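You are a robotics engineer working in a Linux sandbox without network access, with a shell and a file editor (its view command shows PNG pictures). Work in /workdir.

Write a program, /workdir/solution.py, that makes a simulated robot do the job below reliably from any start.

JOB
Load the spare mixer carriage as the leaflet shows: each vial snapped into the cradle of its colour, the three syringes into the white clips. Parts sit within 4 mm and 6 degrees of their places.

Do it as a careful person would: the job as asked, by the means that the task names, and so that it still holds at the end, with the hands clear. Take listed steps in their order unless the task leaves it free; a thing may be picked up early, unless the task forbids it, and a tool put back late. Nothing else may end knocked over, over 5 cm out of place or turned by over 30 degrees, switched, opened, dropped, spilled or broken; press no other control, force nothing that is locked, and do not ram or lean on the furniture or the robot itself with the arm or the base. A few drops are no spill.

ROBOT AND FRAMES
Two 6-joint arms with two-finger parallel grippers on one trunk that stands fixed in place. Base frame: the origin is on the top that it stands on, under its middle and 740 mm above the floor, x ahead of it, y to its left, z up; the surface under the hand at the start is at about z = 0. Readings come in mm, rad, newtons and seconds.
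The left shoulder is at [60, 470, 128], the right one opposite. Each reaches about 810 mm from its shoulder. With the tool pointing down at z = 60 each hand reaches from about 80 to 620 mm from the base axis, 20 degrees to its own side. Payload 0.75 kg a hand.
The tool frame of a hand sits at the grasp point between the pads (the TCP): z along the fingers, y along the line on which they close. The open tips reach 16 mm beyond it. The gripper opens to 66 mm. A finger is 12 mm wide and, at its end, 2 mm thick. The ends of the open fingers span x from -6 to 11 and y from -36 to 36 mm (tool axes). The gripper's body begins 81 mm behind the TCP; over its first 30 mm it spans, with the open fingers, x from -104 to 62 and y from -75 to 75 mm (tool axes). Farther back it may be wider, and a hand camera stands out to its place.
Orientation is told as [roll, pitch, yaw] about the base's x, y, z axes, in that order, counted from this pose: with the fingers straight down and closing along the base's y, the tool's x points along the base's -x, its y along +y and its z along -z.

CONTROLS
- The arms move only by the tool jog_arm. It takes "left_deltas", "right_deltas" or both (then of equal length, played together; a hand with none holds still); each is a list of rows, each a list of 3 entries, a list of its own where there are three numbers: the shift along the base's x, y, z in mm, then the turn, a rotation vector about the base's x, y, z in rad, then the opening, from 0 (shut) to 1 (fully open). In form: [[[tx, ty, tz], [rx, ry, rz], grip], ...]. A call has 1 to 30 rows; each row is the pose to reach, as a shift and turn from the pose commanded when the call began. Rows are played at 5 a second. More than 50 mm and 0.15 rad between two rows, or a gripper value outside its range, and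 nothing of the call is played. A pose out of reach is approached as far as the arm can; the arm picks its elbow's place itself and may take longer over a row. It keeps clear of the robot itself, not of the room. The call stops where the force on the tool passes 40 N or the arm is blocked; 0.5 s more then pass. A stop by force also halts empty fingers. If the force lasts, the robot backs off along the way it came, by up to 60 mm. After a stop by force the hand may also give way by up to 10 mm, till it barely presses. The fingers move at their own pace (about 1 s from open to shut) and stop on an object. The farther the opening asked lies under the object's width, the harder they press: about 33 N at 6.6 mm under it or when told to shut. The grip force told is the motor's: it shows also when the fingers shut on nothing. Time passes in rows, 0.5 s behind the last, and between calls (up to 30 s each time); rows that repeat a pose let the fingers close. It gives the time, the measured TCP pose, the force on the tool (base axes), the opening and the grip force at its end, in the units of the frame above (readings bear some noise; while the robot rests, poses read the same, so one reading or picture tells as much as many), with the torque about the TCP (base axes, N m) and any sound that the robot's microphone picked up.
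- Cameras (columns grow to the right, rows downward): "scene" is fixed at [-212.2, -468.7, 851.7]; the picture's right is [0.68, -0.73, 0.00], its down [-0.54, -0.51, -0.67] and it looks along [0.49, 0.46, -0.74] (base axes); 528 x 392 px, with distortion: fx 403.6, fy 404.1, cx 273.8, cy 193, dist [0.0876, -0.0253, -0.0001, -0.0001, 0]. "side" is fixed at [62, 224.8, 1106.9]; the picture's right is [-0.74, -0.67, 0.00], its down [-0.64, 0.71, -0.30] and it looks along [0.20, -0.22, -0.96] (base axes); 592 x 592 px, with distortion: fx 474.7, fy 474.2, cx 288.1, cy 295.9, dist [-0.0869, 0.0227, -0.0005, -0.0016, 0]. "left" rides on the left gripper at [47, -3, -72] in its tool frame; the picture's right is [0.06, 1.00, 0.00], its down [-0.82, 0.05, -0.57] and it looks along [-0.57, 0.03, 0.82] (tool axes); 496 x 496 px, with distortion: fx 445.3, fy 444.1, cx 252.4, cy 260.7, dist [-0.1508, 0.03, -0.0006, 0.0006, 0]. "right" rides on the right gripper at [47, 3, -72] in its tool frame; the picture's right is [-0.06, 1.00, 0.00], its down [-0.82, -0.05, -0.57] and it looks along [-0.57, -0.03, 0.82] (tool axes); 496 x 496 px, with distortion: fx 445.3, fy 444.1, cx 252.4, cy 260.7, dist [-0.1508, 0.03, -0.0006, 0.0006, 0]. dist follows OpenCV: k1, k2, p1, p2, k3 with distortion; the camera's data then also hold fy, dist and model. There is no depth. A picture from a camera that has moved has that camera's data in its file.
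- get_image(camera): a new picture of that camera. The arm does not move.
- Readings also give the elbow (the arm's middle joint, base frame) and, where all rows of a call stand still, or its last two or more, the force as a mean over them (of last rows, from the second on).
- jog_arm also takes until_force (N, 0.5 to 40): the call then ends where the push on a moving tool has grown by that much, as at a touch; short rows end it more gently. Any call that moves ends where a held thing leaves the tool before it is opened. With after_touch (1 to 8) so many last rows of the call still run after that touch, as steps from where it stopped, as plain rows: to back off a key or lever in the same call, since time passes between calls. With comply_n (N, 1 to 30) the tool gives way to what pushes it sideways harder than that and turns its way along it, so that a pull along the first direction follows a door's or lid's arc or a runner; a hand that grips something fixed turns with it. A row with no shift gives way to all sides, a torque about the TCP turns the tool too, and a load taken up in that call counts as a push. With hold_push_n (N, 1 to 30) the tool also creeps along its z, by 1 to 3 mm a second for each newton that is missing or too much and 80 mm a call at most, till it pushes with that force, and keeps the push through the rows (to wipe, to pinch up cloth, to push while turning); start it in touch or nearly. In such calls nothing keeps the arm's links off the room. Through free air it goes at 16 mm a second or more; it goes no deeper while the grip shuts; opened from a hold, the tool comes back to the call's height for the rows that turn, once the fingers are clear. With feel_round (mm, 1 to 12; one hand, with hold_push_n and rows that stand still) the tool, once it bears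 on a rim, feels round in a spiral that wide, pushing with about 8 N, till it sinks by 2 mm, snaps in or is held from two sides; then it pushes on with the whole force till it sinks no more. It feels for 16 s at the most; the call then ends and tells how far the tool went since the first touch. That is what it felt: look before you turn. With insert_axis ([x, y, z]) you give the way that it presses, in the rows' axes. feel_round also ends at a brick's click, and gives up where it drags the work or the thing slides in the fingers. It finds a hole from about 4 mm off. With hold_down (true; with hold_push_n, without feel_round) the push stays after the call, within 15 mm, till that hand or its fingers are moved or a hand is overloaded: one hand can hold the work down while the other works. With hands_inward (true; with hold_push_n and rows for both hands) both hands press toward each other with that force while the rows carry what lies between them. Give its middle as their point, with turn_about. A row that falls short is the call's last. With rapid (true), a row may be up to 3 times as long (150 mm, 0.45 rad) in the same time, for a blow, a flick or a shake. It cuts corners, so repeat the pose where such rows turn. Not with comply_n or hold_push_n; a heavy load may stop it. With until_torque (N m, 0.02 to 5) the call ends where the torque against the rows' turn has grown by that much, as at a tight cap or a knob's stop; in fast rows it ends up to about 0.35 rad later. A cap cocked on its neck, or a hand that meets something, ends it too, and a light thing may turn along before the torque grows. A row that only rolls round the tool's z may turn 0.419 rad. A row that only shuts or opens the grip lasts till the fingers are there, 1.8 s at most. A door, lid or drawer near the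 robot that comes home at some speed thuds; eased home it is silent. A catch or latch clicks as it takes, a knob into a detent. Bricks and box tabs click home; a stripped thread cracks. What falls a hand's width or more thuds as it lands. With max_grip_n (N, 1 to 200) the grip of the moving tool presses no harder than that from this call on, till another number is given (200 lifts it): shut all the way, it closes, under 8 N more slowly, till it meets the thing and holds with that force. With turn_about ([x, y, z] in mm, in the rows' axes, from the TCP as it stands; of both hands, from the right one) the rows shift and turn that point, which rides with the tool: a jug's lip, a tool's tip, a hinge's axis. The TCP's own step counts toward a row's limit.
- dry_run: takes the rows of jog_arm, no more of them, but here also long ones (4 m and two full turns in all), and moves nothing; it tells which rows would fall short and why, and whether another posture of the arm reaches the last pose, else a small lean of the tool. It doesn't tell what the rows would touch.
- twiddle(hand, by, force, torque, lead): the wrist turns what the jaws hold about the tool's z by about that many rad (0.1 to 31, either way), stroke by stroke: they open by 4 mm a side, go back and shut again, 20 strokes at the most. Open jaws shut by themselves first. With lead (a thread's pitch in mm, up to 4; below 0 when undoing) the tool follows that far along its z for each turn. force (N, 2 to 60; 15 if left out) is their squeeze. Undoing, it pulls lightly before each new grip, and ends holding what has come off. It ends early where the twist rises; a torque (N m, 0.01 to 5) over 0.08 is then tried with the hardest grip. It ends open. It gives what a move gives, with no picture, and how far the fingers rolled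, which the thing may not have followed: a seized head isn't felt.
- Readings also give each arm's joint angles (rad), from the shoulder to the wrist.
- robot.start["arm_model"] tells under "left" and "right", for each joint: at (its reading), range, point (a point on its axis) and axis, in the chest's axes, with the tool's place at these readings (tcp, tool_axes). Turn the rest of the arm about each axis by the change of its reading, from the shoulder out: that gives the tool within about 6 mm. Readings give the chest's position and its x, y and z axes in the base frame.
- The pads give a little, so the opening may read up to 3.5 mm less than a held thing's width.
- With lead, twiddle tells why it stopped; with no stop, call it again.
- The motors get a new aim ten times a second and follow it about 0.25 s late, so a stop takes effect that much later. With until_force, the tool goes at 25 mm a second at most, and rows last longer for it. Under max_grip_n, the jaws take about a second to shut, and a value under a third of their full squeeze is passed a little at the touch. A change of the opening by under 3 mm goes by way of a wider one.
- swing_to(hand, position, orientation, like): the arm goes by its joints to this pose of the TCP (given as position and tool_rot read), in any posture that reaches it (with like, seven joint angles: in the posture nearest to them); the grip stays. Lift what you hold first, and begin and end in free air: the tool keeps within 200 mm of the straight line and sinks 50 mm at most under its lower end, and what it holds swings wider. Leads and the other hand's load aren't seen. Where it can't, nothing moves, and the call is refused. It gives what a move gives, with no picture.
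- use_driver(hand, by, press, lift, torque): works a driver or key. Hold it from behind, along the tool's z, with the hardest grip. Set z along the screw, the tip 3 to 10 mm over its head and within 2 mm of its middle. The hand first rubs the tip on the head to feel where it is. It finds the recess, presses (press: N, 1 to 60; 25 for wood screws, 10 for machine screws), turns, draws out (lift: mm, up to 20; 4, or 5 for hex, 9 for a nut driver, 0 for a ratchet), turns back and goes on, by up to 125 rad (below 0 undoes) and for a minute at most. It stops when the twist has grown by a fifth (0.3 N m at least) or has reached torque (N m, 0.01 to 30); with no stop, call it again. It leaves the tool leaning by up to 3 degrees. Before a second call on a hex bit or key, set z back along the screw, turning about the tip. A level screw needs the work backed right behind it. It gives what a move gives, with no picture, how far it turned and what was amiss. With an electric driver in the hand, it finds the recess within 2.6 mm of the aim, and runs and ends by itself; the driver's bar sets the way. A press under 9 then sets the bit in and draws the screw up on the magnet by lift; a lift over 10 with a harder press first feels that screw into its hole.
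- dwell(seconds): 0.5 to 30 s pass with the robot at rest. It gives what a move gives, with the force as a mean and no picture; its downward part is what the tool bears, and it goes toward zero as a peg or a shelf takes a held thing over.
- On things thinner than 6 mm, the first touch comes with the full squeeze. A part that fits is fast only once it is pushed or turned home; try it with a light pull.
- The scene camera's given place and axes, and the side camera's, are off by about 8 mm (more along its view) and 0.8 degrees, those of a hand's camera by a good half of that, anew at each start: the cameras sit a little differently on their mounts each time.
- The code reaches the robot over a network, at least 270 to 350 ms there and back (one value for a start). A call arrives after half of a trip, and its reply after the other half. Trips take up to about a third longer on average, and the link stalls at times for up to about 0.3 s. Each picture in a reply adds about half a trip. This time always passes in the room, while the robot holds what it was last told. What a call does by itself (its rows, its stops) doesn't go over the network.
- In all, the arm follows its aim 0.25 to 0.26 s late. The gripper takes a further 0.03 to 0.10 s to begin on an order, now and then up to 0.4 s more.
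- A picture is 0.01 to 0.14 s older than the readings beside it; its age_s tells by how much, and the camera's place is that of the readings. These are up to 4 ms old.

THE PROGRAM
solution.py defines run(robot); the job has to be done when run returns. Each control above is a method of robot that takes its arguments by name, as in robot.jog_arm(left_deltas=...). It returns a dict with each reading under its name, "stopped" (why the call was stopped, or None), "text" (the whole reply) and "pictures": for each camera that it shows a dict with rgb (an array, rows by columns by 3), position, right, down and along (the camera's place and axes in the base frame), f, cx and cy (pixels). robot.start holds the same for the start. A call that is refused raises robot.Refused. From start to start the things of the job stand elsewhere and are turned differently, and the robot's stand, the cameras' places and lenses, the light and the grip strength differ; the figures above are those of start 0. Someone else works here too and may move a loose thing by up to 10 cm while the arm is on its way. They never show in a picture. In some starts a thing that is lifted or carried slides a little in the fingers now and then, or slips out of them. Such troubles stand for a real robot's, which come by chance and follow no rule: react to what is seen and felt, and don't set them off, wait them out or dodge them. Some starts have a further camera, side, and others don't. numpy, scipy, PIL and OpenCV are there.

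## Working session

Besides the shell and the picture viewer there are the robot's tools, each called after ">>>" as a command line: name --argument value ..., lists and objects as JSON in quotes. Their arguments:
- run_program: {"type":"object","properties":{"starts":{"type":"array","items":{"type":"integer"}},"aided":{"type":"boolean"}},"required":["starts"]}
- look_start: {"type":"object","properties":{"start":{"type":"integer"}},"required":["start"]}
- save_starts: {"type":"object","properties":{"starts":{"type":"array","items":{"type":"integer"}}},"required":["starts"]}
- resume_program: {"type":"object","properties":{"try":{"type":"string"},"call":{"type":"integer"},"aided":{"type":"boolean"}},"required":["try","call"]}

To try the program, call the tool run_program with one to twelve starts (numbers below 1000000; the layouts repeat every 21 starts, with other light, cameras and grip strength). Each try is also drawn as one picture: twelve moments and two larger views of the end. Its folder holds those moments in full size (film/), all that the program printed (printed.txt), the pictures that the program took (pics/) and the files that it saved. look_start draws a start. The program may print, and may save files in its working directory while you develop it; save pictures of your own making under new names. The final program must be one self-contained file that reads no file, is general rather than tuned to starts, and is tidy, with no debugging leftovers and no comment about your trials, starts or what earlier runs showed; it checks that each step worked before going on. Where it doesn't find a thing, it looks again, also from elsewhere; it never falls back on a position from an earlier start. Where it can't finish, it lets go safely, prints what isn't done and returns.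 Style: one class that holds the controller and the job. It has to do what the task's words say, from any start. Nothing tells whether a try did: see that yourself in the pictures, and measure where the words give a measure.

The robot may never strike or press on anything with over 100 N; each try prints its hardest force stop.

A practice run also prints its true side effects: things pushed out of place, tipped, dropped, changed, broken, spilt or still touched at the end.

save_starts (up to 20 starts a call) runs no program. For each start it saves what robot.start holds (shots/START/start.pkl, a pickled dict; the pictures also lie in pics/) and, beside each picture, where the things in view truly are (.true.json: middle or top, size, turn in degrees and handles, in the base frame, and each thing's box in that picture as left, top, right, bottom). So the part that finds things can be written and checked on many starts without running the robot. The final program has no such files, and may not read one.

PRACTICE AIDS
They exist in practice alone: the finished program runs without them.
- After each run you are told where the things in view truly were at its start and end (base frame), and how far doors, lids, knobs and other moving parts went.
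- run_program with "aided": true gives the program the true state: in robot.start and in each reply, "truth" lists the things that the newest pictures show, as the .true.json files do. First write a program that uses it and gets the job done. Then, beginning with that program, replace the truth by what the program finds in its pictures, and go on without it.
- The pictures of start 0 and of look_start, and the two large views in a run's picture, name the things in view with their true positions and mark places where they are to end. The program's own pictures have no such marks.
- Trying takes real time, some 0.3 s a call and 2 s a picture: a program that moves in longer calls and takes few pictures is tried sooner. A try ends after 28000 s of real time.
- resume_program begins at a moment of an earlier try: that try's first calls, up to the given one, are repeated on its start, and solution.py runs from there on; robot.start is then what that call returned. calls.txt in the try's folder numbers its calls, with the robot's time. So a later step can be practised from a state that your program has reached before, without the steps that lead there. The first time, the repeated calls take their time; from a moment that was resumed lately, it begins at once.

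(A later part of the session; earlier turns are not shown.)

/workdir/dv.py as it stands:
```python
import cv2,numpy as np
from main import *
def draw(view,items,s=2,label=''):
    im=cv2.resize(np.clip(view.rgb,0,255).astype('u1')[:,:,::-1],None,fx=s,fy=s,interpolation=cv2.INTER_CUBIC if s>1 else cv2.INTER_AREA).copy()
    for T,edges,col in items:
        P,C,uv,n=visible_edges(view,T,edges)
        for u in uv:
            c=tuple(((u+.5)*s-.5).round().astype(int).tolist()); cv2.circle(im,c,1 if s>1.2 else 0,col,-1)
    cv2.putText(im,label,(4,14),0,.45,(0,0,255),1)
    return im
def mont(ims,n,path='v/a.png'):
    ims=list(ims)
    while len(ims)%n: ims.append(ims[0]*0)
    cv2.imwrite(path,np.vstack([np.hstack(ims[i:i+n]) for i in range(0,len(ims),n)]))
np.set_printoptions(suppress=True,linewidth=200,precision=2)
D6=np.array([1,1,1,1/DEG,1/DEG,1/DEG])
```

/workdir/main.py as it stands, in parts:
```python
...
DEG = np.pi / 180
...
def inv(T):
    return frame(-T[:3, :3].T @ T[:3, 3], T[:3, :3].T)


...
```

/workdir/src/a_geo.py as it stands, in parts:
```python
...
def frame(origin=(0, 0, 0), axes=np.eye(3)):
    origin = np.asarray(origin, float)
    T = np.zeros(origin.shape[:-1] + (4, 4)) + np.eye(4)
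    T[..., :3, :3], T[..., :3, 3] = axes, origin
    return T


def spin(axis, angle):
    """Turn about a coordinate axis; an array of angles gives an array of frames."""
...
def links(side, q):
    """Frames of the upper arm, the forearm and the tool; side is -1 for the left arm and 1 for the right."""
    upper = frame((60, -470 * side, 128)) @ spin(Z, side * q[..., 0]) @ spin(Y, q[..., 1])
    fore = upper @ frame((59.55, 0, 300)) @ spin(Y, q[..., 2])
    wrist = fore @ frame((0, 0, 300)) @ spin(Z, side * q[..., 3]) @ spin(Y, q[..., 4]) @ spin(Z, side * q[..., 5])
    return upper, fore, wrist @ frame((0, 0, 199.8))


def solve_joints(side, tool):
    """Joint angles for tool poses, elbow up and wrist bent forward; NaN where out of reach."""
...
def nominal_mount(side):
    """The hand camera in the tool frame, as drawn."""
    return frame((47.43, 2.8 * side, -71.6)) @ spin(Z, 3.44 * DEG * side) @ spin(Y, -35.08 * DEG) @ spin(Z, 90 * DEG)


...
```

View /workdir/v/a.png

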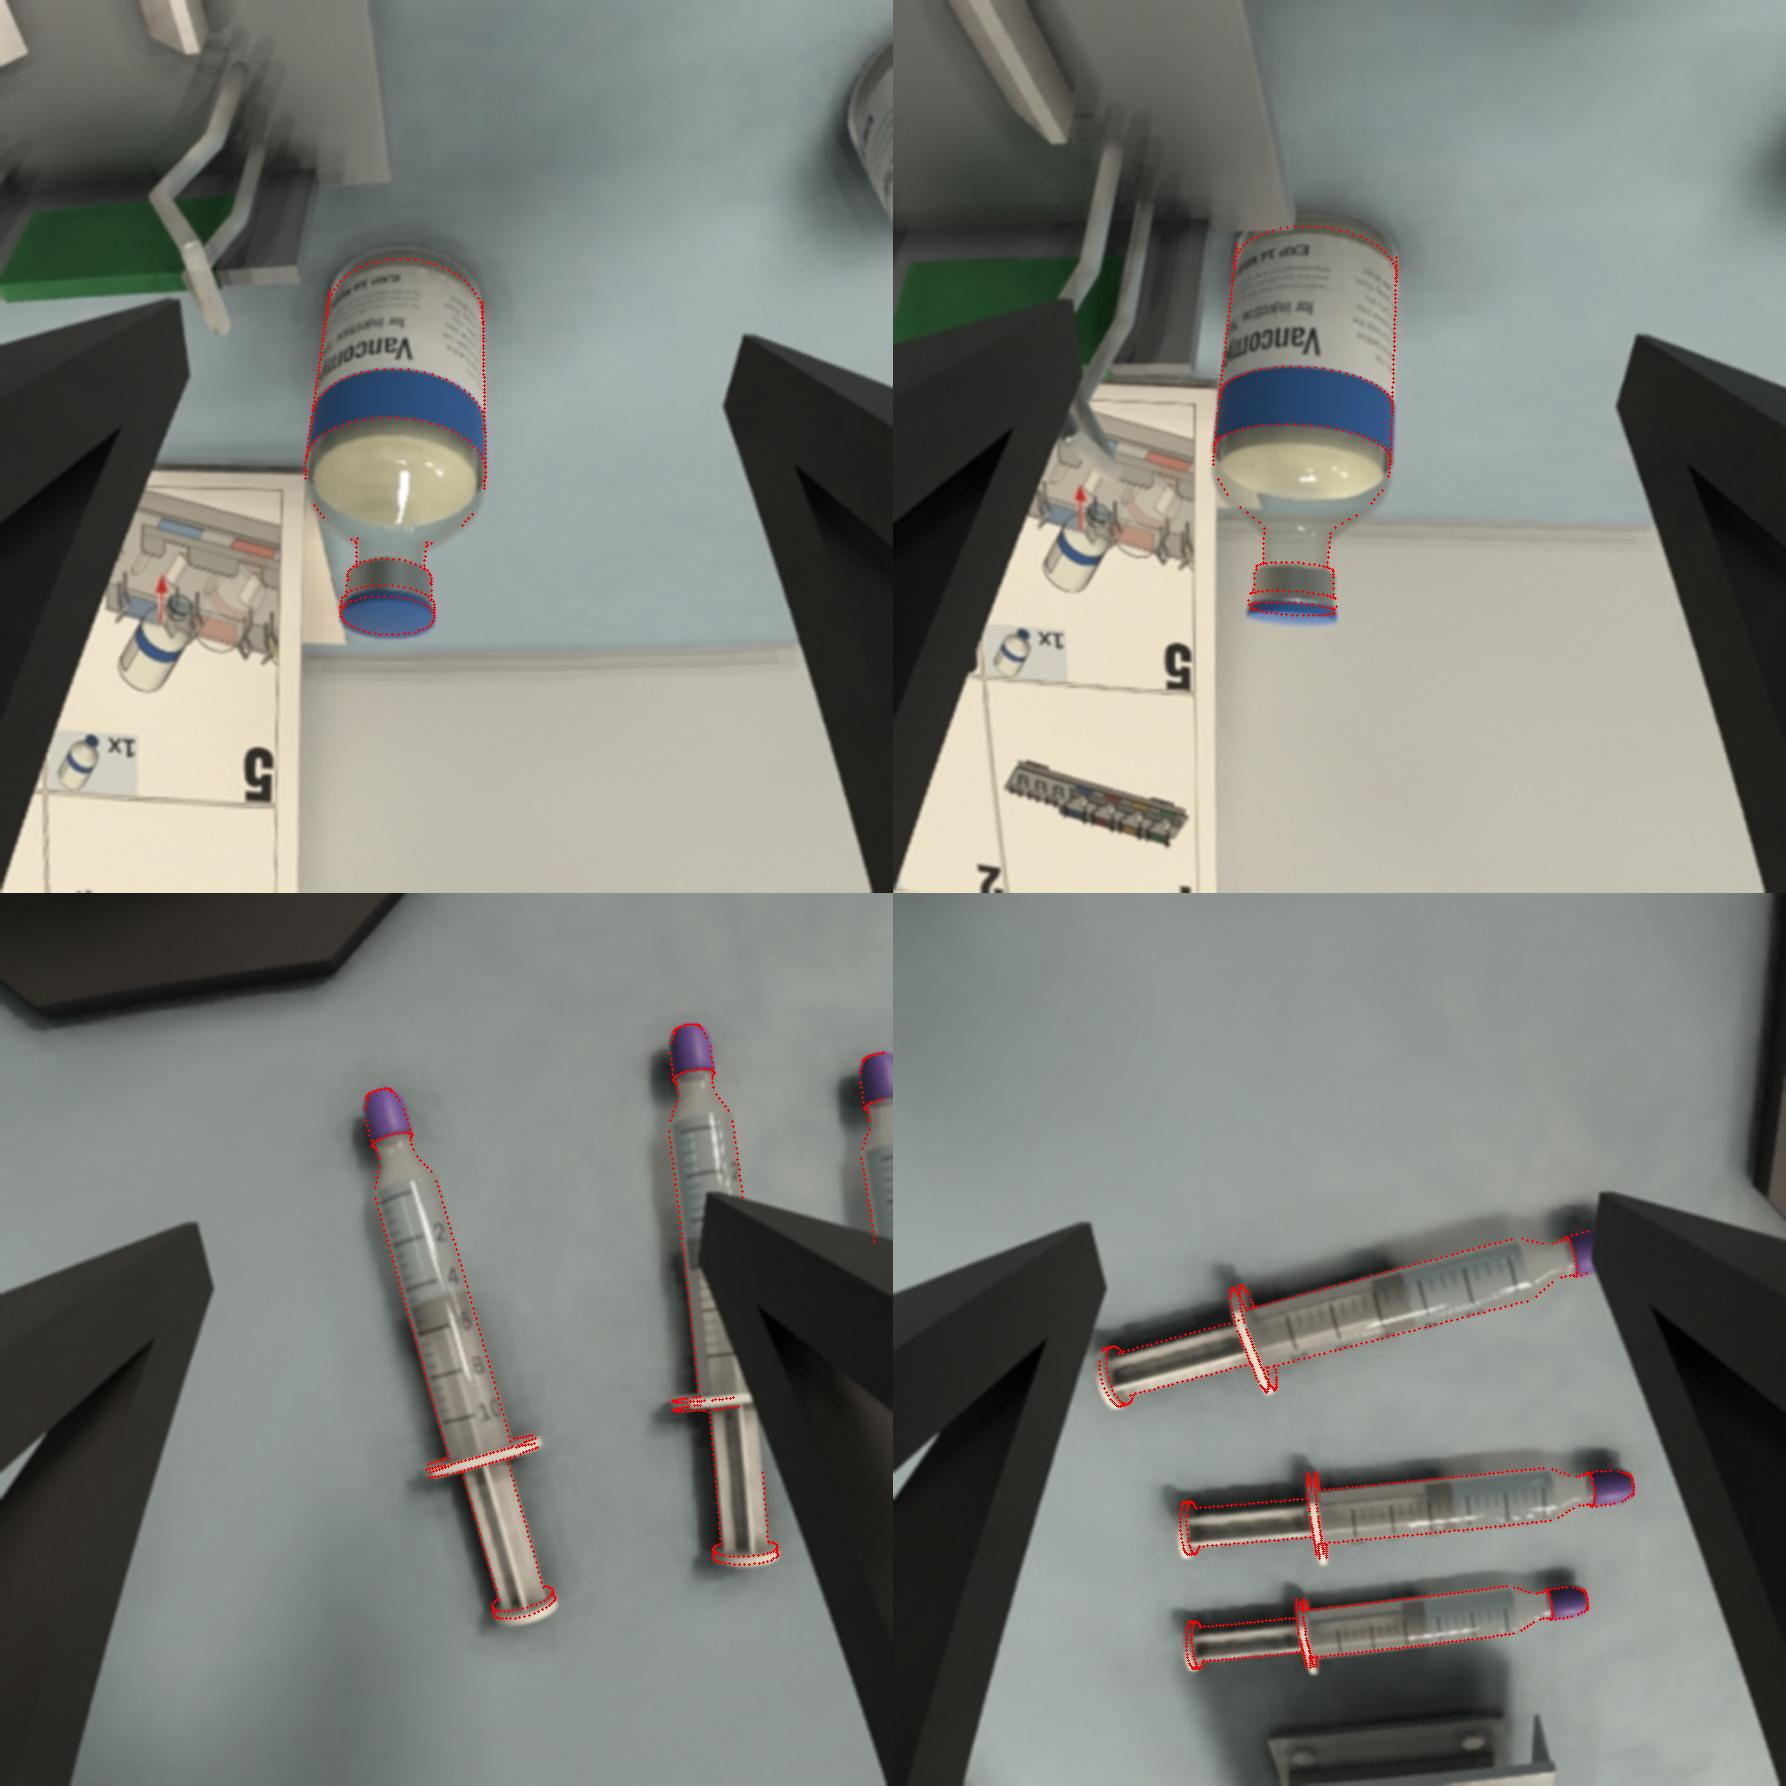

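```bash
cd /workdir; cat > z3.py <<'E'
from dv import *
def gaze(target,dist,heading,pitch):
    return frame(target)@spin(Z,heading)@spin(Y,np.pi/2+pitch)@spin(Z,np.pi/2)@frame(np.multiply.outer(dist,(0,0,-1)))
print(gaze((0,0,0),100,0,55*DEG)@inv(nominal_mount(-1)))
s=-1
for r,d,p in((280,400,72),(280,400,65),(300,430,66),(330,400,65),(330,400,70),(560,480,56),(540,450,60),(540,470,64),(500,430,68),(430,430,64)):
    T=gaze((60+r,470,0),d,0,p*DEG)@inv(nominal_mount(s)); print(r,d,p,T[:3,3],solve_joints(s,T))
for r,d,p in((280,480,95),(330,500,100),(450,500,105),(550,520,112),(550,560,115)):
    T=gaze((60+r,470,0),d,160*DEG,p*DEG)@inv(nominal_mount(s)); print('flip',r,d,p,T[:3,3],solve_joints(s,T))
T=frame((260,560,330),np.diag([-1,1,-1])); print(solve_joints(-1,T))
for q in([-.4,-.3,1.3,0,1.9,0],[-.4,-.35,1.35,0,1.8,0]): print(links(-1,np.array(q))[2][:3])
E
python3 z3.py
```

```text
[[-1.    0.06 -0.   -9.95]
 [ 0.06  1.   -0.   -0.05]
 [ 0.   -0.   -1.   10.25]
 [ 0.    0.    0.    1.  ]]
280 400 72 [240.78 469.95 298.03] [ 0.   -0.37  1.74  0.    2.07 -0.06]
280 400 65 [205.2  469.95 283.71] [ 0.   -0.57  1.91  0.    1.97 -0.06]
300 430 66 [217.97 469.95 313.43] [ 0.   -0.49  1.76  0.    2.07 -0.06]
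330 400 65 [255.2  469.95 283.71] [ 0.   -0.41  1.8   0.    1.93 -0.06]
330 400 70 [280.44 469.95 294.38] [ 0.   -0.27  1.66  0.    2.02 -0.06]
560 480 56 [397.74 469.95 325.46] [ 0.   -0.01  1.25  0.    1.92 -0.06]
540 450 60 [415.99 469.95 314.19] [ 0.    0.1   1.16  0.    1.97 -0.06]
540 470 64 [429.58 469.95 344.23] [ 0.    0.26  0.83  0.    2.21 -0.06]
500 430 68 [429.   469.95 318.19] [ 0.    0.26  0.93  0.    2.18 -0.06]
430 430 64 [337.12 469.95 308.28] [ 0.   -0.14  1.47  0.    1.97 -0.06]
flip 280 480 95 [309.86 481.02 392.8 ] [-0.4  -0.62  1.71  0.46  1.51  2.43]
flip 330 500 100 [324.55 493.88 408.2 ] [-0.5  -0.59  1.68  0.56  1.48  2.35]
flip 450 500 105 [411.36 505.96 400.58] [-0.4  -0.38  1.61  0.58  1.25  2.34]
flip 550 520 112 [459.18 524.95 403.34] [-0.44 -0.27  1.58  0.72  1.13  2.23]
flip 550 560 115 [423.67 537.87 430.64] [-0.56 -0.34  1.58  0.81  1.23  2.17]
[-0.42 -0.4   1.62 -0.    1.92 -0.42]
[[ -0.89  -0.39   0.22 307.28]
 [ -0.38   0.92   0.09 574.55]
 [ -0.24   0.    -0.97 400.29]]
[[ -0.87  -0.39   0.31 310.94]
 [ -0.37   0.92   0.13 576.09]
 [ -0.33   0.    -0.94 404.07]]
```

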